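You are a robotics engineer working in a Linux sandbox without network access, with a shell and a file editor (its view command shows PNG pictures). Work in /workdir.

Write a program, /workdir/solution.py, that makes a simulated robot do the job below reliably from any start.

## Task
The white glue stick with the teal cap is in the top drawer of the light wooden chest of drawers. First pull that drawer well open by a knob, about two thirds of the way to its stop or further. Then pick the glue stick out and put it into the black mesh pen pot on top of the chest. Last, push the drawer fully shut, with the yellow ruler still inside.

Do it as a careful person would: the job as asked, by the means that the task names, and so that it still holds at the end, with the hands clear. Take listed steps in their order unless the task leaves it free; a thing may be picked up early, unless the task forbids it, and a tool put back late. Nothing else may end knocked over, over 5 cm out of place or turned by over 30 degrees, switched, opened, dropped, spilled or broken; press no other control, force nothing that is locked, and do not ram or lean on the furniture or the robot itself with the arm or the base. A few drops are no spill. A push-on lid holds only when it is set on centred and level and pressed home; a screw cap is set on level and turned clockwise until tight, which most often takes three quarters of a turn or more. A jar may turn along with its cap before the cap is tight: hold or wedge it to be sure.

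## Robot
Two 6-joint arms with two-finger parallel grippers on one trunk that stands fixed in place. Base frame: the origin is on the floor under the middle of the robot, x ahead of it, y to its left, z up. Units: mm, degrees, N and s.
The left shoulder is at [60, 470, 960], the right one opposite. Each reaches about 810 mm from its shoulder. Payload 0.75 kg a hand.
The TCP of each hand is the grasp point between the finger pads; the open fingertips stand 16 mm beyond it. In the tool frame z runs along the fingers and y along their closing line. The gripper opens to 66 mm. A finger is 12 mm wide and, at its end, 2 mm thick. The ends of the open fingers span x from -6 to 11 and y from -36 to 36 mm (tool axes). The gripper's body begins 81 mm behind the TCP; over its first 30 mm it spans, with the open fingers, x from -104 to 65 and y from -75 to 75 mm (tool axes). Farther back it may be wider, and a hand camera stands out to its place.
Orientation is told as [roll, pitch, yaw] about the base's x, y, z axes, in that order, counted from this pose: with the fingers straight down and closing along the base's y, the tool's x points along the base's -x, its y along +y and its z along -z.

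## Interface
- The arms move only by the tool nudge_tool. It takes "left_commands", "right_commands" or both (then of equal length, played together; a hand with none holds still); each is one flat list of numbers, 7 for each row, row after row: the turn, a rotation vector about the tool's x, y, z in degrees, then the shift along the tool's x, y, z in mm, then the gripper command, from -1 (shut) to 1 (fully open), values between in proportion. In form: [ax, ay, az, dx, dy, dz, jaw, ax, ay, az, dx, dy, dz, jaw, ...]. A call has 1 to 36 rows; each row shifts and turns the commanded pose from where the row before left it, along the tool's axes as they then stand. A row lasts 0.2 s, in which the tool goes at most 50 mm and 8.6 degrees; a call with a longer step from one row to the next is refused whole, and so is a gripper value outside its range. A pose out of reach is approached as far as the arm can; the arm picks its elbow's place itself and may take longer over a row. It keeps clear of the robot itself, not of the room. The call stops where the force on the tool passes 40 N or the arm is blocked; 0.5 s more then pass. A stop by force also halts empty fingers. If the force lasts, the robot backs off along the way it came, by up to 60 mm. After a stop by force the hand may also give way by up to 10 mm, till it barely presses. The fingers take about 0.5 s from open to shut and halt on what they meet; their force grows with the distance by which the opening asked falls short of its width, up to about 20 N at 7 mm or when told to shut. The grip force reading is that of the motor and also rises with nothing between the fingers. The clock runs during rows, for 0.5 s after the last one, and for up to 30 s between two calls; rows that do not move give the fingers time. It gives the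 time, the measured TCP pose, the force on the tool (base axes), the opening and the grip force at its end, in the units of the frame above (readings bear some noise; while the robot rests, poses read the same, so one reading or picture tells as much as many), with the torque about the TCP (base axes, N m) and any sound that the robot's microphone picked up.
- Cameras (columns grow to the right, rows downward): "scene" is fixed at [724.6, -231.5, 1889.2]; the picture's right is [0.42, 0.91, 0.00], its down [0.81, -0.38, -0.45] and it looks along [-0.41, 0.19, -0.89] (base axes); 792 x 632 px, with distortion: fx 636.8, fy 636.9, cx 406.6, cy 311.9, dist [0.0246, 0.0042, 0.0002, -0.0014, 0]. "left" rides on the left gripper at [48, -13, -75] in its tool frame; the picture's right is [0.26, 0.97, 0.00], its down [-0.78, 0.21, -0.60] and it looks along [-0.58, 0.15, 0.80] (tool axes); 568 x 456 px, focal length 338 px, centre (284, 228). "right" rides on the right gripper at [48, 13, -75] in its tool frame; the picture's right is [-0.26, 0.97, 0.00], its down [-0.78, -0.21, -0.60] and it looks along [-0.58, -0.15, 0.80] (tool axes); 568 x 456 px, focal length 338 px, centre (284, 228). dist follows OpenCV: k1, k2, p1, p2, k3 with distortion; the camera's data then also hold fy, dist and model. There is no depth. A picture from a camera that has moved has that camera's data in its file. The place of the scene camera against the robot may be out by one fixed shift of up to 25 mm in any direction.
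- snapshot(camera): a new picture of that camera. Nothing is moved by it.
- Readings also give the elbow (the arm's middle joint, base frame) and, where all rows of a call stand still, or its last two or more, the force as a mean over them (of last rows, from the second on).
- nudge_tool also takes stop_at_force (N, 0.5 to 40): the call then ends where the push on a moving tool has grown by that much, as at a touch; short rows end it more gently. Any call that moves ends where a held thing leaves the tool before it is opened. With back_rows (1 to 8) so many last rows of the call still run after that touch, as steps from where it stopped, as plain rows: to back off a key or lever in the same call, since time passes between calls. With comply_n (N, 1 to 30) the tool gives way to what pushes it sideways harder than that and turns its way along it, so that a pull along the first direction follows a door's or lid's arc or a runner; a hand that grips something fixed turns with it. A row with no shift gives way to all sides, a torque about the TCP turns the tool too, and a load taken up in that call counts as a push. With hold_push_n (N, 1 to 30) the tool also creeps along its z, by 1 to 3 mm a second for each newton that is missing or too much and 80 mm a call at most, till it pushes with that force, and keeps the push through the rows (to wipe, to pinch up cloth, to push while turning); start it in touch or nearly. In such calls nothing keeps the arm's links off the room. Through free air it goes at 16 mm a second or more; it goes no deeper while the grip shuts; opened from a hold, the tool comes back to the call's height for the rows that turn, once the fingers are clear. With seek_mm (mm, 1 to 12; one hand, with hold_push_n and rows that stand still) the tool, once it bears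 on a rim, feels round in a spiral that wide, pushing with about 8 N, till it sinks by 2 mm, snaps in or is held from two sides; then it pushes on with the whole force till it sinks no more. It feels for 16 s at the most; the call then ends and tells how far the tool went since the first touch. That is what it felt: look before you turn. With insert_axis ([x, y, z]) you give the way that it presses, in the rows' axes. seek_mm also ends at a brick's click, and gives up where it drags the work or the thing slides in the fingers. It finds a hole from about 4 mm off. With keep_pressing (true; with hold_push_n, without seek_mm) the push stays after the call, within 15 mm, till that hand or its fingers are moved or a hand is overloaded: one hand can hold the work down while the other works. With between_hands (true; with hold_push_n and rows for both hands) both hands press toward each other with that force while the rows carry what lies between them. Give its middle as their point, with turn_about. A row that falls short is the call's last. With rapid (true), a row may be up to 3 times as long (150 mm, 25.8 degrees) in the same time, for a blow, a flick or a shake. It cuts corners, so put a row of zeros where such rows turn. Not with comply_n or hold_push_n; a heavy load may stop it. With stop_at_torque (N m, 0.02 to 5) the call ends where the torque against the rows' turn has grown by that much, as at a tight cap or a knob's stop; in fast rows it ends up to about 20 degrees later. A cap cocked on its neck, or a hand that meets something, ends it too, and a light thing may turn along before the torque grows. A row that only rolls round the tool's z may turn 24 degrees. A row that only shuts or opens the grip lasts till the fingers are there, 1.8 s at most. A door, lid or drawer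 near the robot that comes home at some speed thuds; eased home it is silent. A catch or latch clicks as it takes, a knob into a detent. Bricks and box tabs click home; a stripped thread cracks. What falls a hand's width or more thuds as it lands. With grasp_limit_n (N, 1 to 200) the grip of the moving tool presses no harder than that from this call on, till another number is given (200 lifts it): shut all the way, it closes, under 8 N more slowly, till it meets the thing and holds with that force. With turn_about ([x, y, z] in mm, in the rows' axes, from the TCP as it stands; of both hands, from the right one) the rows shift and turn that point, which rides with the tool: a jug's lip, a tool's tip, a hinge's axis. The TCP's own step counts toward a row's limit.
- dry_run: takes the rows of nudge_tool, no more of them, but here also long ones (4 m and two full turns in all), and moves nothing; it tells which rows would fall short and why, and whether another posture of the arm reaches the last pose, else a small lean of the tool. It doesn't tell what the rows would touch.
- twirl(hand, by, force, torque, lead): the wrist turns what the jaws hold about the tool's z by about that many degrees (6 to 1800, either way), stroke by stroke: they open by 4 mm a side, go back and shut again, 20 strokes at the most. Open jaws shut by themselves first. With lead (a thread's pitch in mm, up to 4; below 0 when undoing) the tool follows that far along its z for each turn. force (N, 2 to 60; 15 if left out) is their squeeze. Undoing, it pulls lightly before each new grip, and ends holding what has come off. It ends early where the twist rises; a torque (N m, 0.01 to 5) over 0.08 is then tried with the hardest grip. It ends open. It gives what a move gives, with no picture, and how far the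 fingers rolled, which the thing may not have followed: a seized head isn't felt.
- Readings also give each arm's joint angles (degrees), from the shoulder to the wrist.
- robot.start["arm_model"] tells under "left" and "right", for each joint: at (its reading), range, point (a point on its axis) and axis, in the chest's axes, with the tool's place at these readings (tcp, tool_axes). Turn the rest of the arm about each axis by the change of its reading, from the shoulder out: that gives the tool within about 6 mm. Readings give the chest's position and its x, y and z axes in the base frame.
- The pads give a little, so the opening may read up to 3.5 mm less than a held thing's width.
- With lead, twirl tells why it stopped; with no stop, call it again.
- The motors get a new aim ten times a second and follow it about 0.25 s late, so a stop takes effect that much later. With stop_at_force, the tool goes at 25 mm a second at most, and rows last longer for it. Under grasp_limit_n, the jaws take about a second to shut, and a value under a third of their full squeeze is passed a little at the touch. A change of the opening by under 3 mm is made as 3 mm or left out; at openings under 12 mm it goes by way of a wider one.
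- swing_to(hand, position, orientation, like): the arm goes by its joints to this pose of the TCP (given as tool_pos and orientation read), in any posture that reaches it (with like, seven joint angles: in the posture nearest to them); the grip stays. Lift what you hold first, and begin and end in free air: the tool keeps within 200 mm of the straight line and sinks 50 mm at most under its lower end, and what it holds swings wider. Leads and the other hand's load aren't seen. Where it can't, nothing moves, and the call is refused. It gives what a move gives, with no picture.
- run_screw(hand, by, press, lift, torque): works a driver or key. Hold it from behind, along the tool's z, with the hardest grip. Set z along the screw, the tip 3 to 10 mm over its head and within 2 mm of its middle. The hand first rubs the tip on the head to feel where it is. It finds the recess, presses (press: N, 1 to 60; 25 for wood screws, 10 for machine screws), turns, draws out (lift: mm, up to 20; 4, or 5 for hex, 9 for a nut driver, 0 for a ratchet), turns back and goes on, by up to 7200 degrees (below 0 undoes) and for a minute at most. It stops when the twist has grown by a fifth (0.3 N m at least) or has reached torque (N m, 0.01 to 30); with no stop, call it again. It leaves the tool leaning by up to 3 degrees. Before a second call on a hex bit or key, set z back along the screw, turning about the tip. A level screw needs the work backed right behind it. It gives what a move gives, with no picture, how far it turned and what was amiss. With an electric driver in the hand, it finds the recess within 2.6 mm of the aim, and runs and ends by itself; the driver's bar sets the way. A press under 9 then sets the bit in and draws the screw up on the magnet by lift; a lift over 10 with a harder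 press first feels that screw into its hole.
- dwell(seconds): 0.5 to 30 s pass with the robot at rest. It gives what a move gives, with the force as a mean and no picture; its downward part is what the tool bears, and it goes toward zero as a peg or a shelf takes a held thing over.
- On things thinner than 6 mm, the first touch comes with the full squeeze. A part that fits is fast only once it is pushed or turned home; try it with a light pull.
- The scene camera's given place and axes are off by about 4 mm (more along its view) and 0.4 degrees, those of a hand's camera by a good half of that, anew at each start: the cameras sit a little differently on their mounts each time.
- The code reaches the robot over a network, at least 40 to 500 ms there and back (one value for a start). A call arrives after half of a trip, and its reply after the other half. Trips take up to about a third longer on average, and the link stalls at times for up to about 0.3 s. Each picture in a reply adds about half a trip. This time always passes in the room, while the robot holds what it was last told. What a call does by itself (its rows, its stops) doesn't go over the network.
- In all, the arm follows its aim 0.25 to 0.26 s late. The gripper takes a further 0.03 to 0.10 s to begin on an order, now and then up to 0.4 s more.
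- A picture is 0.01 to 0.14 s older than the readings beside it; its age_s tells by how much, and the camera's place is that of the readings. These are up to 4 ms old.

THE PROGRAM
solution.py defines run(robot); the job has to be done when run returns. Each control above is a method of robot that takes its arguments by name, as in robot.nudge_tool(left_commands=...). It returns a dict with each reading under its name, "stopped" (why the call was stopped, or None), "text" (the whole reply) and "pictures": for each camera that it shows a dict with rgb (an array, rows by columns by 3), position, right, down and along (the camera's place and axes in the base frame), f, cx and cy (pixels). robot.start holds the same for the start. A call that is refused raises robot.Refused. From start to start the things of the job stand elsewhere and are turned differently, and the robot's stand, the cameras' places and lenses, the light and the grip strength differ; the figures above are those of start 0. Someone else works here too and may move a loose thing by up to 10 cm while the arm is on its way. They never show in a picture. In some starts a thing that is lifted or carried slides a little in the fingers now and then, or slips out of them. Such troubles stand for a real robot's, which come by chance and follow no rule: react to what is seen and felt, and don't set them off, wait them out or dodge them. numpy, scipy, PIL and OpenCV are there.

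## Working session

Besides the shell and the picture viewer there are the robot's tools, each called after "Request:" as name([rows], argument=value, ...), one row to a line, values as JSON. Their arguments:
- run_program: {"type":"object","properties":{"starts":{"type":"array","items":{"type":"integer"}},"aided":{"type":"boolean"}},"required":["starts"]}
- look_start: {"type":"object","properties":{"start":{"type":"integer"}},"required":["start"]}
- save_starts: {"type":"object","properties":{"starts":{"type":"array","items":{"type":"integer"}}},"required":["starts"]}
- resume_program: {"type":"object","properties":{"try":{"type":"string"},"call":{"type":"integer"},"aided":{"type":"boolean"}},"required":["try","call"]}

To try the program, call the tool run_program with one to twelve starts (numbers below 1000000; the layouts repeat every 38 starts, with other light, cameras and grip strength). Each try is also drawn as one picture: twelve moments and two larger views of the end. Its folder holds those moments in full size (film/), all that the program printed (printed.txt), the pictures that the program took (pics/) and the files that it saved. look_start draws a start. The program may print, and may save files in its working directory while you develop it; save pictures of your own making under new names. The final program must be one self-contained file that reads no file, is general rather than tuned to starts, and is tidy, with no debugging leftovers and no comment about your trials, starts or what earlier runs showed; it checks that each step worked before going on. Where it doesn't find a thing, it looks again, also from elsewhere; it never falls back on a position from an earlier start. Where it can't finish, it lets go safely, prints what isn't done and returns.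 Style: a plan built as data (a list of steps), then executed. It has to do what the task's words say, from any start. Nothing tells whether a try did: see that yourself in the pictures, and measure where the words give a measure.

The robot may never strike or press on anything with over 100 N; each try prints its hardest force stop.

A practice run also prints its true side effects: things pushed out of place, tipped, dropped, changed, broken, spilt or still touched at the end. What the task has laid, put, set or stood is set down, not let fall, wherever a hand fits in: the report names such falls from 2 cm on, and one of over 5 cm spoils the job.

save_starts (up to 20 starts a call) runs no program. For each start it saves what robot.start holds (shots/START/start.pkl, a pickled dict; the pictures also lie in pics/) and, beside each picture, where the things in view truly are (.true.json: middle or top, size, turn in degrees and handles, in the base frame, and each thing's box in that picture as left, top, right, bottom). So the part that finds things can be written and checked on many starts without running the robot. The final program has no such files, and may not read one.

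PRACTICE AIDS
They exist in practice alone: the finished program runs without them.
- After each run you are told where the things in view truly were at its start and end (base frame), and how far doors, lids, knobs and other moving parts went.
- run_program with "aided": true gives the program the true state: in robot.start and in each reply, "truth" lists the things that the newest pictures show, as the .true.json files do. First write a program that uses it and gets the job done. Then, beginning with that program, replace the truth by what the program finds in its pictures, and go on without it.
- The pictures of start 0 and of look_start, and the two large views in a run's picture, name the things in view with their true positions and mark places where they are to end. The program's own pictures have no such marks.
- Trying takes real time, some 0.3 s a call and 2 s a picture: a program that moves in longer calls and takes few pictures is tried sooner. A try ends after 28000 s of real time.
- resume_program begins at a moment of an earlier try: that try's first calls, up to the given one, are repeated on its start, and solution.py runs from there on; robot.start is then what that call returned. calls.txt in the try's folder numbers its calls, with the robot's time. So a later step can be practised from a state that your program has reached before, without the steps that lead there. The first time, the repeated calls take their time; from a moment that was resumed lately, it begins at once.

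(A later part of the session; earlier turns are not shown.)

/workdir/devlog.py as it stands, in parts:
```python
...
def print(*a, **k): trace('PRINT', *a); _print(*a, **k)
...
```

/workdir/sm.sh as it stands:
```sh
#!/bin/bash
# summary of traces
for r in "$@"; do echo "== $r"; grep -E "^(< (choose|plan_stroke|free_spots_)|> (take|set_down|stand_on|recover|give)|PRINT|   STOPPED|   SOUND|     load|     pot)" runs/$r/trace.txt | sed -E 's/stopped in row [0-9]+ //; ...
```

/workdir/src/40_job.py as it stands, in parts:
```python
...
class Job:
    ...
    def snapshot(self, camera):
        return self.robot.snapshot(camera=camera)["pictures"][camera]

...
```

View /workdir/runs/018_start2/film.png

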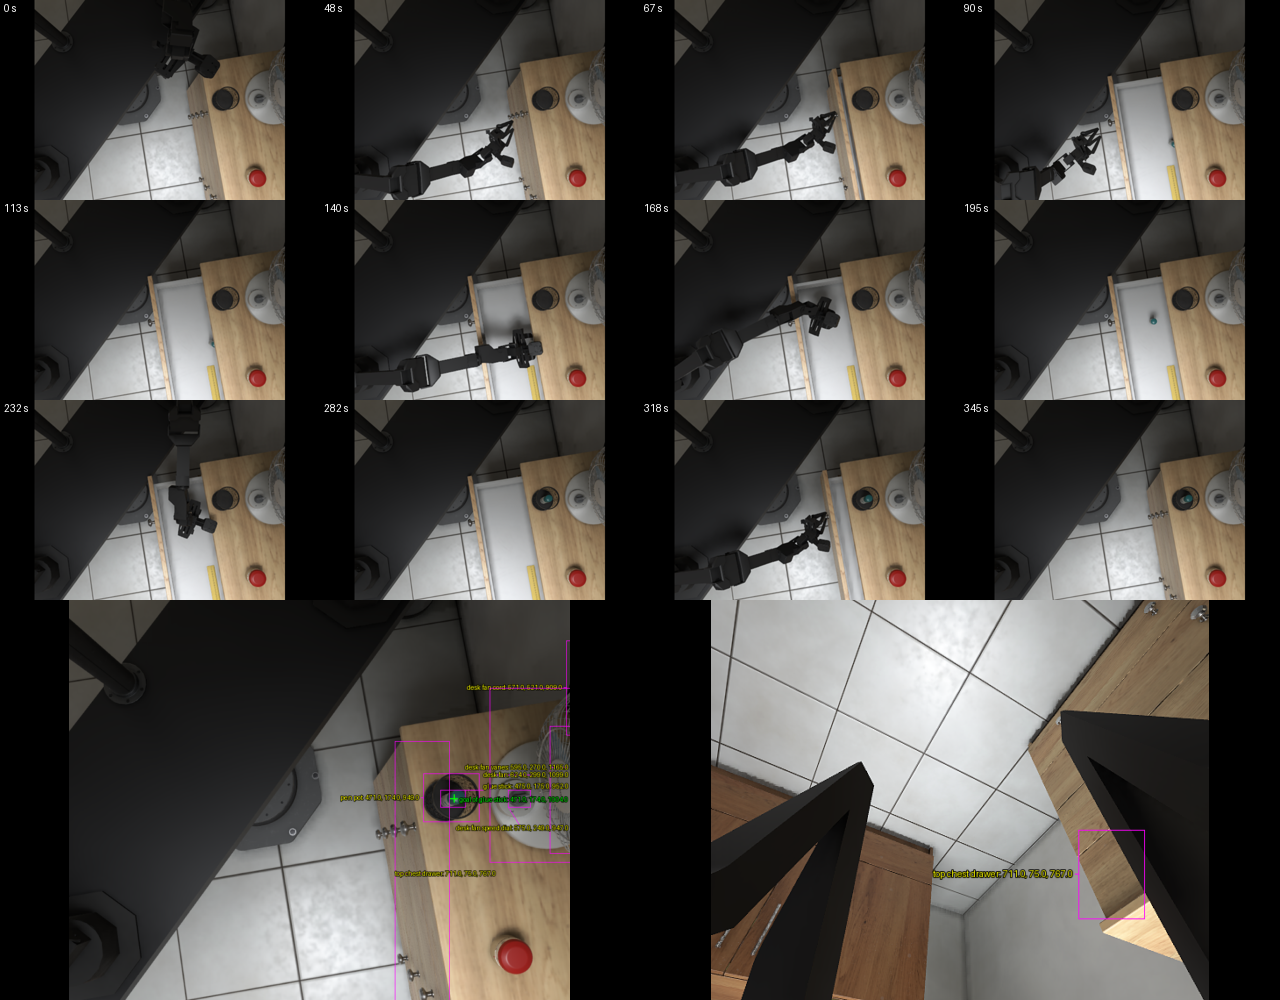

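Request:
run_program(starts=[1,15,19,23,28,17,4,7,9,10,11,13], aided=true)

```text
start 1: the program ran to its end; ended at 218 s after 95 calls; force stops 1, the hardest at 40 N; side effects: none; picture: runs/019_start1/film.png
truly, at the start (base frame, mm): top chest drawer middle [711.0, 146.0, 767.0], slid to 0.0 (shut 0.0, open 343.0); pen pot middle [604.0, 103.0, 949.0], turned -83.0 degrees; desk fan vanes middle [595.0, 340.0, 1165.0], turned to 0.0 degrees (shut 0.0, open 180.0); desk fan speed dial middle [575.0, 320.0, 947.0], turned to 0.0 degrees (shut 0.0, open 120.0); desk fan middle [624.0, 370.0, 1099.0], turned -45.0 degrees
truly, at the end (base frame, mm): top chest drawer middle [551.0, -15.0, 767.0], slid to 227.4 (shut 0.0, open 343.0); glue stick middle [498.0, 263.0, 779.0], turned 177.0 degrees; pen pot middle [604.0, 103.0, 949.0], turned -83.0 degrees; desk fan vanes middle [595.0, 340.0, 1165.0], turned to 0.0 degrees (shut 0.0, open 180.0); desk fan middle [624.0, 370.0, 1099.0], turned -45.0 degrees; desk fan cord middle [571.0, 592.0, 909.0]; desk fan speed dial middle [575.0, 320.0, 947.0], turned to 0.0 degrees (shut 0.0, open 120.0)
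truly, parts that move: top chest drawer slides from 0 (shut) to 343 (open) mm: 0 at the start, 0 to 227.4 on the way, 227.4 at the end; desk fan vanes turns from 0 (shut) to 180 (open) degrees: 0 at the start, 0 to 0 on the way, 0 at the end; desk fan speed dial turns from 0 (shut) to 120 (open) degrees: 0 at the start, 0 to 0 on the way, 0 at the end; dial turns from 0 (shut) to 355 (open) degrees: 0 at the start, 0 to 0 on the way, 0 at the end; second chest drawer slides from 0 (shut) to 343 (open) mm: 0 at the start, 0 to 0 on the way, 0 at the end
pick the glue stick out: there is no room for the hand round it
pick the glue stick out: there is no room for the hand round it
pick the glue stick out: there is no room for the hand round it
pick the glue stick out: there is no room for the hand round it
pick the glue stick out: there is no room for the hand round it
pick the glue stick out: there is no room for the hand round it
pick the glue stick out: there is no room for the hand round it
Not done: pick the glue stick out; put the glue stick into the pen pot; push the drawer fully shut; take the hands clear

start 15: the program ran to its end; ended at 121 s after 43 calls; force stops 0; side effects: none; picture: runs/019_start15/film.png
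truly, at the start (base frame, mm): top chest drawer middle [888.0, 181.0, 767.0], slid to 0.0 (shut 0.0, open 343.0); pen pot middle [725.0, 194.0, 949.0], turned -152.0 degrees
truly, at the end (base frame, mm): top chest drawer middle [696.0, -12.0, 767.0], slid to 272.5 (shut 0.0, open 343.0); glue stick middle [538.0, 294.0, 779.0], turned 161.0 degrees; pen pot middle [725.0, 194.0, 949.0], turned -152.0 degrees
truly, parts that move: top chest drawer slides from 0 (shut) to 343 (open) mm: 0 at the start, 0 to 272.5 on the way, 272.5 at the end; desk fan speed dial turns from 0 (shut) to 120 (open) degrees: 0 at the start, 0 to 0 on the way, 0 at the end; dial turns from 0 (shut) to 355 (open) degrees: 0 at the start, 0 to 0 on the way, 0 at the end; second chest drawer slides from 0 (shut) to 343 (open) mm: 0 at the start, 0 to 0 on the way, 0 at the end; desk fan vanes turns from 0 (shut) to 180 (open) degrees: 0 at the start, 0 to 0 on the way, 0 at the end
pick the glue stick out: there is no room for the hand round it
pick the glue stick out: there is no room for the hand round it
pick the glue stick out: there is no room for the hand round it
pick the glue stick out: there is no room for the hand round it
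pick the glue stick out: there is no room for the hand round it
pick the glue stick out: there is no room for the hand round it
pick the glue stick out: there is no room for the hand round it
Not done: pick the glue stick out; put the glue stick into the pen pot; push the drawer fully shut; take the hands clear

start 19: the program ran to its end; ended at 288 s after 118 calls; force stops 2, the hardest at 40 N; side effects: none; picture: runs/019_start19/film.png
truly, at the start (base frame, mm): top chest drawer middle [853.0, 146.0, 767.0], slid to 0.0 (shut 0.0, open 343.0); pen pot middle [653.0, 177.0, 949.0], turned -158.0 degrees
truly, at the end (base frame, mm): top chest drawer middle [853.0, 146.0, 767.0], slid to -0.0 (shut 0.0, open 343.0); glue stick middle [656.0, 173.0, 952.0], turned -19.0 degrees; pen pot middle [653.0, 177.0, 949.0], turned -158.0 degrees
truly, parts that move: top chest drawer slides from 0 (shut) to 343 (open) mm: 0 at the start, 0 to 271.3 on the way, -0 at the end; desk fan speed dial turns from 0 (shut) to 120 (open) degrees: 0 at the start, 0 to 0 on the way, 0 at the end; desk fan vanes turns from 0 (shut) to 180 (open) degrees: 0 at the start, 0 to 0 on the way, 0 at the end; dial turns from 0 (shut) to 355 (open) degrees: 0 at the start, 0 to 0 on the way, 0 at the end; second chest drawer slides from 0 (shut) to 343 (open) mm: 0 at the start, 0 to 0 on the way, 0 at the end
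Done.

start 23: the program ran to its end; ended at 472 s after 191 calls; force stops 5, the hardest at 47 N; side effects: none; picture: runs/019_start23/film.png
truly, at the start (base frame, mm): top chest drawer middle [888.0, 110.0, 767.0], slid to 0.0 (shut 0.0, open 343.0); pen pot middle [653.0, 190.0, 949.0], turned 49.0 degrees
truly, at the end (base frame, mm): top chest drawer middle [888.0, 110.0, 767.0], slid to -0.0 (shut 0.0, open 343.0); glue stick middle [659.0, 188.0, 952.0], turned 133.0 degrees; pen pot middle [653.0, 190.0, 949.0], turned 49.0 degrees
truly, parts that move: top chest drawer slides from 0 (shut) to 343 (open) mm: 0 at the start, 0 to 343 on the way, -0 at the end; desk fan speed dial turns from 0 (shut) to 120 (open) degrees: 0 at the start, 0 to 0 on the way, 0 at the end; dial turns from 0 (shut) to 355 (open) degrees: 0 at the start, 0 to 0 on the way, 0 at the end; second chest drawer slides from 0 (shut) to 343 (open) mm: 0 at the start, 0 to 0 on the way, 0 at the end; desk fan vanes turns from 0 (shut) to 180 (open) degrees: 0 at the start, 0 to 0 on the way, 0 at the end
pick the glue stick out: the arm met something
put the glue stick into the pen pot: things have shifted, and the way down is no longer free
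put the glue stick into the pen pot: the hand met something
pick the glue stick out: the arm met something
Not done: take the hands clear

start 28: the program ran to its end; ended at 221 s after 80 calls; force stops 1, the hardest at 40 N; side effects: none; picture: runs/019_start28/film.png
truly, at the start (base frame, mm): top chest drawer middle [706.0, -550.0, 767.0], slid to 0.0 (shut 0.0, open 343.0); pen pot middle [610.0, -512.0, 949.0], turned 1.0 degrees
truly, at the end (base frame, mm): top chest drawer middle [706.0, -550.0, 767.0], slid to -0.0 (shut 0.0, open 343.0); glue stick middle [603.0, -505.0, 952.0], turned -71.0 degrees; pen pot middle [610.0, -512.0, 949.0], turned 1.0 degrees; dial middle [668.0, -610.0, 948.0], turned to 0.0 degrees (shut 0.0, open 355.0)
truly, parts that move: top chest drawer slides from 0 (shut) to 343 (open) mm: 0 at the start, 0 to 277.9 on the way, -0 at the end; dial turns from 0 (shut) to 355 (open) degrees: 0 at the start, 0 to 0 on the way, 0 at the end; desk fan speed dial turns from 0 (shut) to 120 (open) degrees: 0 at the start, 0 to 0 on the way, 0 at the end; desk fan vanes turns from 0 (shut) to 180 (open) degrees: 0 at the start, 0 to 0 on the way, 0 at the end; second chest drawer slides from 0 (shut) to 343 (open) mm: 0 at the start, 0 to 0 on the way, 0 at the end
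Done.

start 17: the program ran to its end; ended at 342 s after 123 calls; force stops 3, the hardest at 40 N; side effects: none; picture: runs/019_start17/film.png
truly, at the start (base frame, mm): top chest drawer middle [853.0, 75.0, 767.0], slid to 0.0 (shut 0.0, open 343.0); pen pot middle [628.0, 147.0, 949.0], turned 148.0 degrees
truly, at the end (base frame, mm): top chest drawer middle [853.0, 75.0, 767.0], slid to -0.0 (shut 0.0, open 343.0); glue stick middle [624.0, 149.0, 952.0], turned -151.0 degrees; pen pot middle [628.0, 147.0, 949.0], turned 148.0 degrees
truly, parts that move: top chest drawer slides from 0 (shut) to 343 (open) mm: 0 at the start, 0 to 273.3 on the way, -0 at the end; desk fan speed dial turns from 0 (shut) to 120 (open) degrees: 0 at the start, 0 to 0 on the way, 0 at the end; desk fan vanes turns from 0 (shut) to 180 (open) degrees: 0 at the start, 0 to 0 on the way, 0 at the end; dial turns from 0 (shut) to 355 (open) degrees: 0 at the start, 0 to 0 on the way, 0 at the end; second chest drawer slides from 0 (shut) to 343 (open) mm: 0 at the start, 0 to 0 on the way, 0 at the end
Done.

start 4: the program ran to its end; ended at 212 s after 80 calls; force stops 0; side effects: none; picture: runs/019_start4/film.png
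truly, at the start (base frame, mm): top chest drawer middle [853.0, 217.0, 767.0], slid to 0.0 (shut 0.0, open 343.0); pen pot middle [710.0, 235.0, 949.0], turned 105.0 degrees
truly, at the end (base frame, mm): top chest drawer middle [853.0, 217.0, 767.0], slid to -0.0 (shut 0.0, open 343.0); glue stick middle [714.0, 235.0, 952.0], turned -155.0 degrees; pen pot middle [710.0, 235.0, 949.0], turned 105.0 degrees; desk fan vanes middle [736.0, 411.0, 1165.0], turned to 0.0 degrees (shut 0.0, open 180.0)
truly, parts that move: top chest drawer slides from 0 (shut) to 343 (open) mm: 0 at the start, 0 to 276 on the way, -0 at the end; desk fan speed dial turns from 0 (shut) to 120 (open) degrees: 0 at the start, 0 to 0 on the way, 0 at the end; dial turns from 0 (shut) to 355 (open) degrees: 0 at the start, 0 to 0 on the way, 0 at the end; second chest drawer slides from 0 (shut) to 343 (open) mm: 0 at the start, 0 to 0 on the way, 0 at the end; desk fan vanes turns from 0 (shut) to 180 (open) degrees: 0 at the start, 0 to 0 on the way, 0 at the end
Done.

start 7: the program ran to its end; ended at 237 s after 84 calls; force stops 0; side effects: none; picture: runs/019_start7/film.png
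truly, at the start (base frame, mm): top chest drawer middle [888.0, 110.0, 767.0], slid to 0.0 (shut 0.0, open 343.0); pen pot middle [660.0, 231.0, 949.0], turned 54.0 degrees
truly, at the end (base frame, mm): top chest drawer middle [888.0, 110.0, 767.0], slid to -0.0 (shut 0.0, open 343.0); glue stick middle [652.0, 232.0, 954.0], turned 17.0 degrees; pen pot middle [660.0, 231.0, 949.0], turned 54.0 degrees
truly, parts that move: top chest drawer slides from 0 (shut) to 343 (open) mm: 0 at the start, 0 to 272.3 on the way, -0 at the end; desk fan speed dial turns from 0 (shut) to 120 (open) degrees: 0 at the start, 0 to 0 on the way, 0 at the end; dial turns from 0 (shut) to 355 (open) degrees: 0 at the start, 0 to 0 on the way, 0 at the end; desk fan vanes turns from 0 (shut) to 180 (open) degrees: 0 at the start, 0 to 0 on the way, 0 at the end; second chest drawer slides from 0 (shut) to 343 (open) mm: 0 at the start, 0 to 0 on the way, 0 at the end
Done.

start 9: the program ran to its end; ended at 257 s after 102 calls; force stops 0; side effects: none; picture: runs/019_start9/film.png
truly, at the start (base frame, mm): top chest drawer middle [782.0, 146.0, 767.0], slid to 0.0 (shut 0.0, open 343.0); pen pot middle [701.0, 117.0, 949.0], turned 127.0 degrees; desk fan vanes middle [666.0, 340.0, 1165.0], turned to 0.0 degrees (shut 0.0, open 180.0)
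truly, at the end (base frame, mm): top chest drawer middle [782.0, 146.0, 767.0], slid to -0.0 (shut 0.0, open 343.0); glue stick middle [689.0, 122.0, 952.0], turned 143.0 degrees; pen pot middle [701.0, 117.0, 949.0], turned 127.0 degrees; desk fan vanes middle [666.0, 340.0, 1165.0], turned to 0.0 degrees (shut 0.0, open 180.0); desk fan speed dial middle [645.0, 320.0, 947.0], turned to 0.0 degrees (shut 0.0, open 120.0); desk fan middle [695.0, 370.0, 1099.0], turned -45.0 degrees
truly, parts that move: top chest drawer slides from 0 (shut) to 343 (open) mm: 0 at the start, 0 to 274.8 on the way, -0 at the end; desk fan vanes turns from 0 (shut) to 180 (open) degrees: 0 at the start, 0 to 0 on the way, 0 at the end; desk fan speed dial turns from 0 (shut) to 120 (open) degrees: 0 at the start, 0 to 0 on the way, 0 at the end; dial turns from 0 (shut) to 355 (open) degrees: 0 at the start, 0 to 0 on the way, 0 at the end; second chest drawer slides from 0 (shut) to 343 (open) mm: 0 at the start, 0 to 0 on the way, 0 at the end
pull the drawer well open: a straight move is out of reach
Done.

start 10: the program ran to its end; ended at 285 s after 99 calls; force stops 1, the hardest at 40 N; side effects: none; picture: runs/019_start10/film.png
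truly, at the start (base frame, mm): top chest drawer middle [853.0, 146.0, 767.0], slid to 0.0 (shut 0.0, open 343.0); pen pot middle [707.0, 158.0, 949.0], turned -95.0 degrees
truly, at the end (base frame, mm): top chest drawer middle [658.0, -49.0, 767.0], slid to 275.6 (shut 0.0, open 343.0); glue stick middle [553.0, 25.0, 779.0], turned 141.0 degrees; pen pot middle [707.0, 158.0, 949.0], turned -95.0 degrees
truly, parts that move: top chest drawer slides from 0 (shut) to 343 (open) mm: 0 at the start, 0 to 275.6 on the way, 275.6 at the end; desk fan speed dial turns from 0 (shut) to 120 (open) degrees: 0 at the start, 0 to 0 on the way, 0 at the end; dial turns from 0 (shut) to 355 (open) degrees: 0 at the start, 0 to 0 on the way, 0 at the end; second chest drawer slides from 0 (shut) to 343 (open) mm: 0 at the start, 0 to 0 on the way, 0 at the end; desk fan vanes turns from 0 (shut) to 180 (open) degrees: 0 at the start, 0 to 0 on the way, 0 at the end
put the glue stick into the pen pot: the hand met something
put the glue stick into the pen pot: there is no free way for the arm
put the glue stick into the pen pot: there is no free way for the arm
put the glue stick into the pen pot: there is no free way for the arm
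put the glue stick into the pen pot: there is no free way for the arm
put the glue stick into the pen pot: there is no free way for the arm
free the hands: a straight move is out of reach
put the glue stick into the pen pot: there is no free way for the arm
free the hands: a straight move is out of reach
Not done: put the glue stick into the pen pot; push the drawer fully shut; take the hands clear

start 11: the program ran to its end; ended at 329 s after 129 calls; force stops 1, the hardest at 40 N; side effects: none; picture: runs/019_start11/film.png
truly, at the start (base frame, mm): top chest drawer middle [818.0, 110.0, 767.0], slid to 0.0 (shut 0.0, open 343.0); pen pot middle [657.0, 127.0, 949.0], turned -75.0 degrees; desk fan plug middle [634.0, 705.0, 1000.0], turned -45.0 degrees; desk fan vanes middle [701.0, 305.0, 1165.0], turned to 0.0 degrees (shut 0.0, open 180.0)
truly, at the end (base frame, mm): top chest drawer middle [818.0, 110.0, 767.0], slid to -0.0 (shut 0.0, open 343.0); glue stick middle [648.0, 128.0, 952.0], turned 89.0 degrees; pen pot middle [654.0, 127.0, 949.0], turned -75.0 degrees; desk fan plug middle [634.0, 705.0, 1000.0], turned -45.0 degrees; desk fan vanes middle [701.0, 305.0, 1165.0], turned to 0.0 degrees (shut 0.0, open 180.0); desk fan cord middle [677.0, 556.0, 909.0]
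truly, parts that move: top chest drawer slides from 0 (shut) to 343 (open) mm: 0 at the start, 0 to 279.1 on the way, -0 at the end; desk fan vanes turns from 0 (shut) to 180 (open) degrees: 0 at the start, 0 to 0 on the way, 0 at the end; desk fan speed dial turns from 0 (shut) to 120 (open) degrees: 0 at the start, 0 to 0 on the way, 0 at the end; dial turns from 0 (shut) to 355 (open) degrees: 0 at the start, 0 to 0 on the way, 0 at the end; second chest drawer slides from 0 (shut) to 343 (open) mm: 0 at the start, 0 to 0 on the way, 0 at the end
Done.

start 13: the program ran to its end; ended at 293 s after 115 calls; force stops 1, the hardest at 40 N; side effects: none; picture: runs/019_start13/film.png
truly, at the start (base frame, mm): top chest drawer middle [818.0, 181.0, 767.0], slid to 0.0 (shut 0.0, open 343.0); pen pot middle [644.0, 228.0, 949.0], turned 113.0 degrees; desk fan vanes middle [701.0, 376.0, 1165.0], turned to 0.0 degrees (shut 0.0, open 180.0)
truly, at the end (base frame, mm): top chest drawer middle [818.0, 181.0, 767.0], slid to -0.0 (shut 0.0, open 343.0); glue stick middle [652.0, 228.0, 952.0], turned -39.0 degrees; pen pot middle [644.0, 228.0, 949.0], turned 113.0 degrees; desk fan vanes middle [701.0, 376.0, 1165.0], turned to 0.0 degrees (shut 0.0, open 180.0)
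truly, parts that move: top chest drawer slides from 0 (shut) to 343 (open) mm: 0 at the start, 0 to 279.3 on the way, -0 at the end; desk fan vanes turns from 0 (shut) to 180 (open) degrees: 0 at the start, 0 to 0 on the way, 0 at the end; desk fan speed dial turns from 0 (shut) to 120 (open) degrees: 0 at the start, 0 to 0 on the way, 0 at the end; dial turns from 0 (shut) to 355 (open) degrees: 0 at the start, 0 to 0 on the way, 0 at the end; second chest drawer slides from 0 (shut) to 343 (open) mm: 0 at the start, 0 to 0 on the way, 0 at the end
Done.
```

```bash
cd /workdir; W=190 ./sm.sh 019_start23 019_start10 019_start15 | uniq
```

```text
== 019_start23
     pot True [ -57.  -224.4] true ([ -60.1, -222.7,  949. ]), 0)
< plan_stroke ['left', 0, [-5.7, 7.1, -4.1], 275.0] cpu 0.1
   STOPPED (left hand): the force on the tool passed its limit at 40 N 
PRINT pick the glue stick out: the arm met something
> recover []
< choose_grasp [None, -inf] cpu 0.9
< choose_grasp ['Grasp(right w52.0 d18 a-15 z[-2.1  1.5 -9.7] -11)', -66.3] cpu 5.6
< plan_stroke ['right', 0, [-9.7, -2.4, 0.9], 343.0] cpu 0.2
   STOPPED (right hand): the force on the tool passed its limit at 40 N 
< choose_grasp ['Grasp(right w52.0 d13 a-15 z[-2.2  1.3 -9.7] -17)', -85.5] cpu 4.9
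> take ['Grasp(right w52.0 d13 a-15 z[-2.2  1.3 -9.7] -17)']
     load [-0.9 -0.  -8.6] ang -15 -> [-0.8  0.  -9.2] ang -15 centre [208.  -60.2 781.9] tilt 0 true ([206.5, -58. , 779. ]), 0)
     load [-0.8  0.  -9.2] ang -15 -> [-0.7  0.  -9.4] ang -15 centre [253.8 -71.6 907. ] tilt 1 true ([253.1, -69.3, 904. ]), 1)
     pot True [ -58.2 -225.7] true ([ -60.1, -222.7,  949. ]), 0)
> stand_on_floor ['right', [197.0, -180.0]]
     load [-0.7  0.  -9.4] ang -15 -> [  2.6   0.  -11.9] ang -10 centre [ 197.8 -177.3  826.6] tilt 5 true ([ 196.6, -173.9,  822. ]), 0)
> set_down ['right', [[[192.5, -180.8, 860.7], [-1.7, -0.3, -9.9]], [[192.5, -180.8, 816.7], [-1.7, -0.3, -9.9]]], 41.0]
PRINT put the glue stick into the pen pot: things have shifted, and the way down is no longer free
> recover []
     load [  2.6   0.  -11.9] ang -10 -> [  3.   -0.  -12.3] ang -9 centre [ 263.8 -173.2  942.5] tilt 5 true ([ 263.8, -170.4,  938. ]), 1)
     pot True [ -58.3 -225.7] true ([ -60.1, -222.7,  949. ]), 0)
> stand_on_floor ['right', [232.0, -225.0]]
     load [  3.   -0.  -12.3] ang -9 -> [  2.8   0.  -12. ] ang -9 centre [ 233.  -221.6  826.9] tilt 1 true ([ 232.6, -219.9,  821. ]), 6)
> set_down ['right', [[[229.7, -229.1, 860.6], [-0.8, -1.4, -9.9]], [[229.7, -229.1, 816.6], [-0.8, -1.4, -9.9]]], 41.0]
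   STOPPED (right hand): the force on the tool passed its limit at 40 N 
PRINT put the glue stick into the pen pot: the hand met something
> recover []
   STOPPED (right hand): the force on the tool passed its limit at 47 N 
PRINT pick the glue stick out: the arm met something
> recover []
< choose_grasp ['Grasp(left w52.0 d13 a-35 z[ 3.5  4.4 -8.3] -8)', -19.3] cpu 3.8
> take ['Grasp(left w52.0 d13 a-35 z[ 3.5  4.4 -8.3] -8)']
     load [-5.   0.  -6.6] ang -35 -> [-1.  -0.  -8.4] ang -31 centre [ 229.3 -221.2  782.4] tilt 3 true ([ 232.6, -218.5,  779. ]), 0)
     load [-1.  -0.  -8.4] ang -31 -> [-1.  -0.  -8.8] ang -31 centre [ 223.  -273.6  834.4] tilt 3 true ([ 224.9, -270.1,  831. ]), 1)
     pot True [ -58.1 -225.3] true ([ -60.1, -222.7,  949. ]), 0)
     load [-1.  -0.  -8.8] ang -31 -> [-1.8 -0.  -7.4] ang -33 centre [ -44.3 -241.9 1055.5] tilt 17 true ([ -46. , -238.3, 1053. ]), 15)
     pot True [ -58.1 -226. ] true ([ -60.1, -222.7,  949. ]), 0)
> set_down ['left', [[[-39.9, -247.7, 1108.3], [-5.1, 6.1, -6.0]], [[-59.9, -224.0, 1009.7], [-4.0, 4.7, -7.9]]], 36.0]
     pot True [ -58.2 -225.8] true ([ -60.1, -222.7,  949. ]), 0)
< plan_stroke ['right', 0, [-9.1, 1.4, -4.0], 119.2] cpu 0.3
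< plan_stroke ['left', 0, [-5.7, 6.3, -5.3], 0.0] cpu 0.0
   SOUND heard: click
   STOPPED (left hand): the force on the tool passed its limit at 40 N 
     pot True [ -56.9 -224.4] true ([ -60.1, -222.7,  949. ]), 0)
     pot True [ -57.  -224.5] true ([ -60.1, -222.7,  949. ]), 0)
     pot True [ -57.1 -224.5] true ([ -60.1, -222.7,  949. ]), 0)
     pot True [ -57.  -224.4] true ([ -60.1, -222.7,  949. ]), 0)
     pot True [ -57.  -224.5] true ([ -60.1, -222.7,  949. ]), 0)
     pot True [ -57.1 -224.5] true ([ -60.1, -222.7,  949. ]), 0)
> give_up []
PRINT Not done: take the hands clear
== 019_start10
     pot True [ -73.1 -114.2] true ([ -75.7, -111.7,  949. ]), 0)
< plan_stroke ['left', 0, [-6.4, 4.9, -5.9], 275.0] cpu 0.1
< choose_grasp ['Grasp(left w52.0 d13 a-50 z[ 2.6  7.2 -6.4] -9)', -29.9] cpu 3.1
> take ['Grasp(left w52.0 d13 a-50 z[ 2.6  7.2 -6.4] -9)']
     load [-7.5  0.  -4.4] ang -50 -> [-6.3  0.  -6.7] ang -50 centre [ 129.2 -131.3  781.3] tilt 0 true ([ 130.1, -128. ,  779. ]), 1)
     load [-6.3  0.  -6.7] ang -50 -> [-6.3  0.  -6.8] ang -50 centre [ 139.7 -181.1  839.4] tilt 0 true ([ 139.3, -176.8,  837. ]), 1)
     pot True [ -73.5 -112.3] true ([ -75.7, -111.7,  949. ]), 0)
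     load [-6.3  0.  -6.8] ang -50 -> [-6.5  0.  -6. ] ang -51 centre [ -66.9 -125.7 1065.5] tilt 14 true ([ -67.2, -123. , 1064. ]), 14)
     pot True [ -73.7 -112.3] true ([ -75.7, -111.7,  949. ]), 0)
> set_down ['left', [[[-69.8, -134.3, 1108.3], [-1.6, 9.0, -4.1]], [[-72.4, -119.7, 1015.2], [-1.3, 7.6, -6.3]]], 36.0]
   STOPPED (left hand): the force on the tool passed its limit at 40 N 
PRINT put the glue stick into the pen pot: the hand met something
> recover []
     load [-6.5  0.  -6. ] ang -51 -> [-6.7  0.  -5.5] ang -51 centre [ -65.3 -115.9  989.3] tilt 1 true ([ -67.2, -114.6,  988. ]), 1)
     pot False [ -73.7 -112.3] true ([ -75.7, -111.7,  949. ]), 0)
PRINT put the glue stick into the pen pot: there is no free way for the arm
> recover []
     load [-6.7  0.  -5.5] ang -51 -> [-6.6  0.  -5.8] ang -51 centre [ -64.9 -116.7  980.4] tilt 2 true ([ -67.9, -115.3,  979. ]), 2)
     pot False [ -73.7 -112.3] true ([ -75.7, -111.7,  949. ]), 0)
PRINT put the glue stick into the pen pot: there is no free way for the arm
> recover []
     load [-6.6  0.  -5.8] ang -51 -> [-6.5  0.  -6. ] ang -51 centre [ -64.4 -118.8  979.9] tilt 3 true ([ -67.2, -117.4,  979. ]), 3)
     pot False [ -73.7 -112.3] true ([ -75.7, -111.7,  949. ]), 0)
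PRINT put the glue stick into the pen pot: there is no free way for the arm
> recover []
     load [-6.5  0.  -6. ] ang -51 -> [-6.7 -0.  -5.6] ang -52 centre [ -65.3 -119.8  982.9] tilt 4 true ([ -67.9, -118.1,  981. ]), 2)
     pot False [ -73.7 -112.3] true ([ -75.7, -111.7,  949. ]), 0)
PRINT put the glue stick into the pen pot: there is no free way for the arm
> recover []
     load [-6.7 -0.  -5.6] ang -52 -> [-6.7  0.  -5.7] ang -52 centre [ -66.2 -120.5 1004.3] tilt 3 true ([ -70. , -118.8, 1001. ]), 1)
     pot False [ -73.7 -112.3] true ([ -75.7, -111.7,  949. ]), 0)
PRINT put the glue stick into the pen pot: there is no free way for the arm
> recover []
PRINT free the hands: a straight move is out of reach
     load [-6.7  0.  -5.7] ang -52 -> [-6.7  0.  -5.8] ang -51 centre [ -67.6 -120.5 1003.3] tilt 3 true ([ -70.7, -119.5, 1001. ]), 1)
     pot False [ -73.7 -112.3] true ([ -75.7, -111.7,  949. ]), 0)
PRINT put the glue stick into the pen pot: there is no free way for the arm
> recover []
PRINT free the hands: a straight move is out of reach
> give_up []
> stand_on_floor ['left', [129.5, -131.6]]
     load [-6.7  0.  -5.8] ang -51 -> [-2.3 -0.  -4.9] ang -49 centre [ 129.1 -126.6  832.7] tilt 3 true ([ 127.3, -123.7,  829. ]), 3)
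> set_down ['left', [[[130.2, -129.5, 867.1], [2.6, 7.1, -6.5]], [[130.2, -129.5, 823.1], [2.6, 7.1, -6.5]]], 41.0]
PRINT Not done: put the glue stick into the pen pot; push the drawer fully shut; take the hands clear
== 019_start15
     pot True [ -61.3 -125.4] true ([ -63.6, -124.5,  949. ]), 0)
< plan_stroke ['left', 0, [-7.1, 4.5, -5.4], 275.0] cpu 0.1
< choose_grasp [None, -inf] cpu 1.6
< choose_grasp [None, -inf] cpu 1.7
PRINT pick the glue stick out: there is no room for the hand round it
> recover []
< choose_grasp [None, -inf] cpu 1.6
< choose_grasp [None, -inf] cpu 1.5
PRINT pick the glue stick out: there is no room for the hand round it
> recover []
< choose_grasp [None, -inf] cpu 1.2
< choose_grasp [None, -inf] cpu 1.4
PRINT pick the glue stick out: there is no room for the hand round it
> recover []
< choose_grasp [None, -inf] cpu 1.5
PRINT pick the glue stick out: there is no room for the hand round it
> recover []
< choose_grasp [None, -inf] cpu 1.6
< choose_grasp [None, -inf] cpu 1.7
PRINT pick the glue stick out: there is no room for the hand round it
> recover []
< choose_grasp [None, -inf] cpu 1.7
< choose_grasp [None, -inf] cpu 1.8
PRINT pick the glue stick out: there is no room for the hand round it
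> recover []
< choose_grasp [None, -inf] cpu 1.6
< choose_grasp [None, -inf] cpu 1.5
PRINT pick the glue stick out: there is no room for the hand round it
> recover []
> give_up []
PRINT Not done: pick the glue stick out; put the glue stick into the pen pot; push the drawer fully shut; take the hands clear
```

```bash
cd /workdir; grep -n "" runs/019_start23/trace.txt | sed -E 's/np\.(float|int)64//g' | cut -c1-200 | awk -F: '$1>=20 && $1<=48'; echo ...; grep -n -B14 -A22 "the hand met something" runs/019_start23/trace.txt | sed -E 's/np\.(float|int)64//g' | cut -c1-200; echo; tail -32 runs/019_start23/trace.txt | cut -c1-200
```

```text
20:  #10 l 2 at [   2.7 -201.5  783.5] lag [ 1.   2.9 21.9] q [  40   58   75 -115   34   23] F [ -1  20 -13] w 65.9 0 T 49.2
21:  #11 l 4 at [   3.3 -200.7  786.7] lag [ 0.4  2.1 18.7] q [  40   58   75 -115   34   23] F [-3 13 -6] w 31.0 33 T 50.8
22:> drag ['left', 275.0, (0)]
23:  #12 l 9 at [  31.2 -201.2  787. ] lag [22.6  8.5 18.5] q [  44   58   75 -109   38   19] F [-14  -1  -1] w 31.0 33 T 53.2
24:  #13 l 9 at [  79.4 -201.3  787. ] lag [24.4  7.6 18.4] q [  49   58   74 -103   41   17] F [-15  -3   0] w 31.0 33 T 55.7
25:  #14 l 9 at [ 121.9 -201.   786.7] lag [31.8  5.6 18.7] q [ 54  59  72 -97  46  14] F [-18  -9  -2] w 31.0 33 T 58.1
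26:  #15 l 9 at [ 166.5 -201.1  786.6] lag [37.2  4.  18.8] q [ 59  61  68 -92  50  11] F [-21 -14   0] w 31.0 33 T 60.6
27:  #16 l 9 at [ 214.6 -201.1  786.6] lag [39.1  2.2 18.8] q [ 64  63  62 -87  54   8] F [-24 -17   0] w 31.0 33 T 63.0
28:  #17 l 7 at [ 254.1 -200.8  786.3] lag [40.5  0.  19.1] q [ 68  67  55 -82  58   4] F [-27 -26   2] w 31.0 33 T 65.0
29:  #18 l 4 at [ 259.1 -200.7  786.5] lag [43.5 -1.6 18.9] q [ 69  67  54 -82  59   3] F [-28 -22   1] w 31.0 33 T 66.5
30:  #19 l 4 at [ 268.1 -200.8  786.4] lag [42.5 -1.6 19.1] q [ 70  68  52 -81  60   2] F [-28 -25   2] w 31.0 33 T 67.9
31:  #20 l 4 at [ 276.1 -200.6  786.2] lag [42.5 -2.1 19.2] q [ 70  69  50 -80  61   1] F [-29 -26   1] w 31.0 33 T 69.4
32:< drag False cpu 0.0
33:  #21 l 5 at [ 276.2 -200.2  786. ] lag [-0.1 -0.4  0.3] q [ 70  69  51 -80  60   2] F [25 18  1] w 31.0 33 T 71.5
34:  #22 l 4 at [ 266.7 -202.7  778.4] lag [9.4 2.1 7.8] q [ 69  69  52 -80  60   1] F [12 -3  4] w 65.9 0 T 73.1
35:  #23 l 9 at [ 289.  -247.5  807.9] lag [42.  -3.7 32.2] q [ 74  60  64 -78  66   7] F [ 11  22 -12] w 65.9 0 T 75.6
36:  #24 look left scores [48. 50.] err [-0.3 -0.4  0.1  2.5 -1.   0.4  3.8 -8.7  1.5] t 271.5+-4.2 true 268.9 jump [ 2.  -2.4  0.8] at [ 291.  -249.9  808.7] doubt 4
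37:< stroke False cpu 4.2
38:> find_stick []
39:  #25 scene t 270.2+-2.2 true 268.9
40:     stick True [135.1 -60.3 778.4] true (array([132.9, -58. , 779. ]), 0)
41:> pick []
42:   STOPPED stopped in row 6 (left hand): the force on the tool passed its limit at 40 N (the readings are from after the 
43:  #26 l 6 at [ 266.1 -237.5  900.3] lag [0. 0. 0.] q [ 71  49  71 -85  64   7] F [ -6 -12   1] w 65.9 0 T 81.0
44:PRINT pick the glue stick out: the arm met something
45:> recover []
46:  #27 l 1 at [ 266.1 -237.5  900.4] lag [-0.1 -0.1 -0.1] q [ 71  49  71 -85  64   7] F [-2 -4  0] w 65.9 0 T 81.8
47:> withdraw []
48:  #28 l 15 at [ 342.2 -322.9  957.7] lag [-0.1 -2.4 11. ] q [ 84  38  81 -80  75   7] F [13 17 -6] w 65.9 0 T 85.5
...
148-> stand_on_floor ['right', [232.0, -225.0]]
149-  #79 r 10 at [ 231.1 -227.4  863.5] lag [-1.6 -1.9 -3.1] q [ 47  55  41   7  79 -58] F [29  2 -2] w 23.0 33 T 225.4
150-  #80 look right scores [26. 26.] err [ 0.2  0.1 -0.5 -0.2  1.1  0.4  0.9  1.   0.1] t 342.9+-2.1 true 343.0 jump [-0.4  1.4  0.4] at [ 230.7 -226.   863.9] doubt 4
151-     load [  3.   -0.  -12.3] ang -9 -> [  2.8   0.  -12. ] ang -9 centre [ 233.  -221.6  826.9] tilt 1 true (array([ 232.6, -219.9,  821. ]), 6)
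152-> set_down ['right', [[[229.7, -229.1, 860.6], [-0.8, -1.4, -9.9]], [[229.7, -229.1, 816.6], [-0.8, -1.4, -9.9]]], 41.0]
153-  #81 r 2 at [ 228.9 -229.1  858.9] lag [-0.8 -1.9 -1.5] q [ 48  56  39   8  79 -59] F [-4  0  3] w 23.0 32 T 230.1
154-  #82 r 9 at [ 228.5 -230.1  821.4] lag [  2.1  -0.3 -10.5] q [ 48  57  44   9  73 -60] F [-22  -1  12] w 23.0 33 T 232.5
155-  #83 r 2 at [ 227.9 -230.4  821.6] lag [  2.1   2.1 -11.4] q [ 48  58  42   8  74 -59] F [27  1  5] w 23.0 33 T 233.6
156-  #84 r 2 at [ 227.6 -230.1  821.3] lag [  4.8   4.4 -15.7] q [ 48  58  43   8  74 -59] F [-22  -1  14] w 23.0 33 T 234.6
157-  #85 r 2 at [ 227.5 -229.6  821.3] lag [  8.5   4.9 -25.5] q [ 48  57  44   8  72 -60] F [-19  -2  19] w 23.0 33 T 235.6
158-  #86 r 4 at [ 227.7 -229.6  821.9] lag [  8.3   4.9 -26.1] q [ 48  57  44   8  72 -60] F [13  1 -1] w 41.3 0 T 237.5
159-> withdraw []
160-   STOPPED stopped in row 4 (right hand): the force on the tool passed its limit at 40 N (the readings are from after the
161-  #87 r 17 at [ 239.1 -223.4  823.5] lag [0. 0. 0.] q [ 47  51  55   9  66 -61] F [20  2  2] w 41.3 0 T 238.9
162:PRINT put the glue stick into the pen pot: the hand met something
163-> recover []
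164-  #88 l 1 at [ -15.9 -679.1 1155.1] lag [4.1 2.8 1. ] q [ -6 -19  92   3 108  -5] F [-4  6 11] w 65.9 0 T 239.7
165-> withdraw []
166-  #89 r 1 at [ 237.6 -223.9  823.9] lag [ 1.5  0.5 -0.4] q [ 47  51  55   9  65 -61] F [7 1 0] w 41.3 0 T 241.6
167-> withdraw []
168-  #90 r 3 at [ 235.1 -220.9  823.9] lag [ 1.1  3.4 -0.5] q [ 47  53  52   9  68 -61] F [27  0  1] w 41.3 0 T 242.9
169-> pick []
170-  #91 l 1 at [  -9.5 -674.8 1153.9] lag [6.9 3.  7.2] q [ -3 -19  92   2 108  -2] F [-6  2  0] w 65.9 0 T 243.8
171-   STOPPED stopped in row 4 (right hand): the force on the tool passed its limit at 47 N (the readings are from after the
172-  #92 r 26 at [ 244.5 -199.1  825.3] lag [0. 0. 0.] q [ 44  51  54  10  68 -53] F [-13  -2  -9] w 39.0 0 T 245.2
173-PRINT pick the glue stick out: the arm met something
174-> recover []
175-  #93 l 2 at [ -14.  -679.7 1152. ] lag [4.5 5.  1.9] q [ -5 -19  92   3 108  -5] F [-1  1  8] w 65.9 0 T 246.2
176-> withdraw []
177-  #94 r 1 at [ 242.7 -201.2  826.2] lag [ 1.8  2.1 -1. ] q [ 45  51  54   9  68 -56] F [13  0 -2] w 40.6 0 T 247.5
178-> withdraw []
179-  #95 r 4 at [ 234.1 -192.5  842.9] lag [ 1.3  5.8 -5.5] q [ 44  54  47   9  74 -56] F [29 -1  0] w 41.3 0 T 249.0
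180-> pick []
181-  #96 l 1 at [  -9.2 -675.  1151.6] lag [6.6 3.2 9.5] q [ -3 -19  92   2 108  -3] F [  3  -5 -12] w 65.9 0 T 249.9
182-  #97 r 25 at [ 645.    15.8 1155.8] lag [ 12.1 -21.    5.1] q [ -2 -16  89   1 107  -6] F [-9  8  8] w 41.3 0 T 255.5
183-  #98 scene t 342.8+-2.3 true 343.0
184-> choose_grasp [[[230.2, -225.5, 833.2], [228.6, -225.8, 736.2]]]

  #179 r 1 at [ 654.3   14.2 1155.9] lag [  5.9 -19.1   2.4] q [ -3 -16  89   1 108  -6] F [-1  0  0] w 65.6 0 T 443.9
  #180 scene t 0.0+-2.6 true -0.0
     pot True [ -57.  -224.5] true (array([ -60.1, -222.7,  949. ]), 0)
     stick True [ -60.  -218.2  948.3] true (array([ -62.9, -217.1,  952. ]), 0)
> clear_hands []
  #181 r 1 at [ 654.3   14.2 1155.9] lag [  5.9 -19.1   2.4] q [ -3 -16  89   1 108  -6] F [0 0 0] w 65.6 0 T 448.7
  #182 scene t 0.0+-2.5 true -0.0
     pot True [ -57.1 -224.5] true (array([ -60.1, -222.7,  949. ]), 0)
     stick True [ -60.1 -218.1  948.3] true (array([ -62.9, -217.1,  952. ]), 0)
> clear_hands []
  #183 r 1 at [ 654.3   14.2 1155.9] lag [  5.9 -19.1   2.4] q [ -3 -16  89   1 108  -6] F [0 0 0] w 65.6 0 T 453.4
  #184 scene t 0.0+-2.6 true -0.0
     pot True [ -57.  -224.4] true (array([ -60.1, -222.7,  949. ]), 0)
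     stick True [ -59.8 -217.9  948.2] true (array([ -62.9, -217.1,  952. ]), 0)
> clear_hands []
  #185 r 1 at [ 654.3   14.2 1155.9] lag [  5.9 -19.1   2.4] q [ -3 -16  89   1 108  -6] F [-1  0 -1] w 65.6 0 T 458.2
  #186 scene t 0.0+-2.6 true -0.0
     pot True [ -57.  -224.5] true (array([ -60.1, -222.7,  949. ]), 0)
     stick True [ -59.7 -217.8  948.2] true (array([ -62.9, -217.1,  952. ]), 0)
> clear_hands []
  #187 r 1 at [ 654.5   14.2 1155.8] lag [  5.7 -19.2   2.5] q [ -3 -16  89   1 108  -6] F [ 2 -1 -2] w 65.6 0 T 462.9
  #188 scene t 0.0+-2.6 true -0.0
     pot True [ -57.1 -224.5] true (array([ -60.1, -222.7,  949. ]), 0)
     stick True [ -59.8 -217.9  948.3] true (array([ -62.9, -217.1,  952. ]), 0)
> clear_hands []
  #189 r 1 at [ 654.3   14.3 1156.1] lag [  5.9 -19.2   2.2] q [ -3 -16  89   1 108  -6] F [ 2 -1 -1] w 65.6 0 T 467.5
  #190 scene t 0.0+-2.6 true -0.0
     pot True [ -57.1 -224.5] true (array([ -60.1, -222.7,  949. ]), 0)
     stick True [ -59.7 -217.9  948.2] true (array([ -62.9, -217.1,  952. ]), 0)
> give_up []
  #191 r 1 at [ 654.1   14.4 1156.3] lag [  6.1 -19.3   2. ] q [ -3 -16  89   1 108  -6] F [ 1  0 -2] w 65.6 0 T 472.1
PRINT Not done: take the hands clear
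```

```bash
cd /workdir; grep -n -B12 -A18 "the hand met something" runs/019_start10/trace.txt | sed -E 's/np\.(float|int)64//g' | cut -c1-200
```

```text
75-     load [-6.3  0.  -6.8] ang -50 -> [-6.5  0.  -6. ] ang -51 centre [ -66.9 -125.7 1065.5] tilt 14 true (array([ -67.2, -123. , 1064. ]), 14)
76-  #44 scene t 278.5+-1.7 true 275.6
77-     pot True [ -73.7 -112.3] true (array([ -75.7, -111.7,  949. ]), 0)
78-> set_down ['left', [[[-69.8, -134.3, 1108.3], [-1.6, 9.0, -4.1]], [[-72.4, -119.7, 1015.2], [-1.3, 7.6, -6.3]]], 36.0]
79-  #45 l 2 at [ -70.5 -132.9 1103.2] lag [-1.3 -6.1 24.8] q [ 23  36  51  20  30 -25] F [-11  27   5] w 23.0 31 T 155.1
80-  #46 l 2 at [ -70.4 -134.6 1103.2] lag [-0.2 -5.9 34.9] q [ 23  36  51  20  31 -25] F [  1   0 -10] w 23.0 31 T 156.4
81-  #47 l 2 at [ -70.6 -135.  1108.5] lag [ 0.7 -4.8 36.4] q [ 23  35  51  21  31 -26] F [ 0  2 -8] w 23.0 30 T 157.7
82-  #48 l 17 at [ -72.  -119.3 1024.6] lag [-0.3  1.2  0.6] q [ 24  48  37  10  46 -16] F [ 11 -32  -8] w 23.0 31 T 162.0
83-  #49 l 3 at [ -69.9 -118.9 1016. ] lag [-3.4  0.2  0. ] q [ 24  49  35  10  47 -16] F [ 13 -32  -7] w 23.0 32 T 163.6
84-  #50 l 2 at [ -73.6 -118.8 1009. ] lag [-2.8 -3.6 26. ] q [ 24  49  37  10  46 -16] F [-13  36   4] w 23.0 30 T 165.0
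85-   STOPPED stopped in row 3 (left hand): the force on the tool passed its limit at 40 N (the readings are from after the 
86-  #51 l 3 at [ -73.9 -119.3 1007.5] lag [0. 0. 0.] q [ 24  49  37  10  45 -16] F [-6 16  5] w 23.0 31 T 166.4
87:PRINT put the glue stick into the pen pot: the hand met something
88-> recover []
89-  #52 l 1 at [ -73.9 -119.3 1007.2] lag [-0.1  0.1  0.3] q [ 24  49  37  10  45 -16] F [-6 15  5] w 23.0 31 T 167.5
90-> withdraw []
91-  #53 l 4 at [ -67.6 -115.8 1028.8] lag [ 0.6  3.8 -8. ] q [ 25  51  28   8  52 -14] F [ 11 -32  -8] w 23.0 31 T 169.3
92-  #54 r 1 at [ 658.4   46.  1158.2] lag [-0.4  0.1  0.1] q [  0 -19  91   0 109   0] F [0 1 0] w 65.9 0 T 170.5
93-> withdraw []
94-> put []
95-  #55 look left scores [65. 64.] err [-0.4 -0.2  0.2  2.1 -0.7  1.  -3.8 -7.9  1.3] t 278.5+-1.7 true 275.6 jump [2.1 0.8 0.3] at [ -65.5 -115.1 1029.2] doubt 5
96-     load [-6.5  0.  -6. ] ang -51 -> [-6.7  0.  -5.5] ang -51 centre [ -65.3 -115.9  989.3] tilt 1 true (array([ -67.2, -114.6,  988. ]), 1)
97-  #56 scene t 278.4+-1.7 true 275.6
98-     pot False [ -73.7 -112.3] true (array([ -75.7, -111.7,  949. ]), 0)
99-     pot False [ -73.7 -112.3] true (array([ -75.7, -111.7,  949. ]), 0)
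100-> find_pot []
101-  #57 scene t 278.5+-1.7 true 275.6
102-     pot False [ -73.7 -112.3] true (array([ -75.7, -111.7,  949. ]), 0)
103-PRINT put the glue stick into the pen pot: there is no free way for the arm
104-> recover []
105-  #58 l 2 at [ -64.  -115.2 1019.9] lag [-1.5  0.1  9.2] q [ 25  51  30   8  52 -14] F [-9 27  6] w 23.0 31 T 182.2
```

```bash
cd /workdir; ls runs/019_start23 runs/019_start23/film; sed -n 84,94p runs/019_start23/calls.txt | cut -c1-300; cat ov.py; grep -h "STOPPED" runs/0*/trace.txt | cut -c1-130 | sed -E 's/row [0-9]+//' | sort | uniq -c
```

```text
runs/019_start23:
calls.txt
film
film.png
log.pkl
pics
printed.txt
solution.py
trace.txt

runs/019_start23/film:
00_0s.png
01_53s.png
02_94s.png
03_116s.png
04_141s.png
05_177s.png
06_243s.png
07_298s.png
08_330s.png
09_409s.png
10_458s.png
11_472s.png
84 234.6 s nudge_tool
85 235.6 s nudge_tool
86 237.5 s nudge_tool
87 238.9 s nudge_tool
88 239.7 s nudge_tool
89 241.6 s nudge_tool
90 242.9 s nudge_tool
91 243.8 s nudge_tool
92 245.2 s nudge_tool
93 246.2 s nudge_tool
94 247.5 s nudge_tool
from dv import *
ims=[];lab=[]
for spec in sys.argv[1:]:
    run,ns=spec.split(':')
    for e in logs(run):
        if (ns=='all' or str(e['n']) in ns.split(',') or ns=='load' and e.get('load') is not None):
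            cam=Camera(e['raw'],*e['cam']);im=draw(gam(e['raw']['rgb']),cam,ChestOutline(e['cam'][0],e['opening']).at(e['opening']),hid=hidden)
            if e['room']['pot'] is not None: draw(None,cam,pot_outline(e['room']['pot']),(255,0,255),im)
            if e['room']['stick'] is not None: draw(None,cam,Outline.of([stick_contour(cam.place,e['room']['stick'])]),(0,0,255),im)
            if e.get('load') is not None:
                m=rebuild(e).mount()
                draw(None,m,Outline.of([stick_contour(m.place,e['load'])]),(0,0,255),im);draw(None,m,Outline.of([stick_contour(m.place,e['load_after'])]),(0,255,255),im)
            ims.append(im);lab.append(f"{run[9:]} {e['n']}")
c=2 if len(ims)<=4 else 3 if len(ims)<=9 else 4
mont(ims,'v/a.png',c,min(1700//c,700),lab)
      3    STOPPED stopped in  (left hand): the force on the tool changed by as much as was asked; the commanded pose now li
      1    STOPPED stopped in  (left hand): the force on the tool changed by as much as was asked; the commanded pose now lies on the
     25    STOPPED stopped in  (left hand): the force on the tool passed its limit at 40 N (the readings are from after the 
     50    STOPPED stopped in  (left hand): the force on the tool passed its limit at 40 N (the readings are from after the stop); th
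      1    STOPPED stopped in  (left hand): the held thing left the tool; the commanded pose is now the measured one
      1    STOPPED stopped in  (right hand): the force on the tool changed by as much as was asked; the commanded pose now l
      7    STOPPED stopped in  (right hand): the force on the tool changed by as much as was asked; the commanded pose now lies on t
      3    STOPPED stopped in  (right hand): the force on the tool changed by as much as was asked; the commanded pose now lies on th
     10    STOPPED stopped in  (right hand): the force on the tool passed its limit at 40 N (the readings are from after the
      7    STOPPED stopped in  (right hand): the force on the tool passed its limit at 40 N (the readings are from after the stop); 
      8    STOPPED stopped in  (right hand): the force on the tool passed its limit at 40 N (the readings are from after the stop); t
      1    STOPPED stopped in  (right hand): the force on the tool passed its limit at 47 N (the readings are from after the
      1    STOPPED stopped in  (right hand): the held thing left the tool; the commanded pose is now the measured one
```

View /workdir/runs/019_start23/film/06_243s.png

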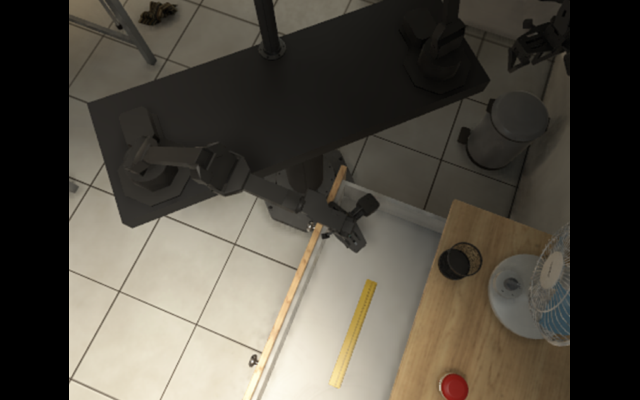

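```bash
cd /workdir; grep -rhoE "the force on the tool (passed its limit|changed by)[^\"]{60,400}" runs/*/printed.txt 2>/dev/null | sed -E 's/[0-9]+/N/g' | sort | uniq -c | sort -rn | head -8
```

```text
     15 the force on the tool passed its limit at N N (the readings are from after the stop); the commanded pose is now the measured one
      4 the force on the tool changed by as much as was asked; the commanded pose now lies on the row's line, as far along as the tool got
```

```bash
cd /workdir; cat > solution.py <<'E'
def run(robot):
    print(robot.start['text'])
    for c in ('right','scene'):
        r=robot.snapshot(camera=c)
    print([ (t['name'],t['centre'],t.get('tilt')) for t in r['truth']])
E
```

```text
(no output)
```

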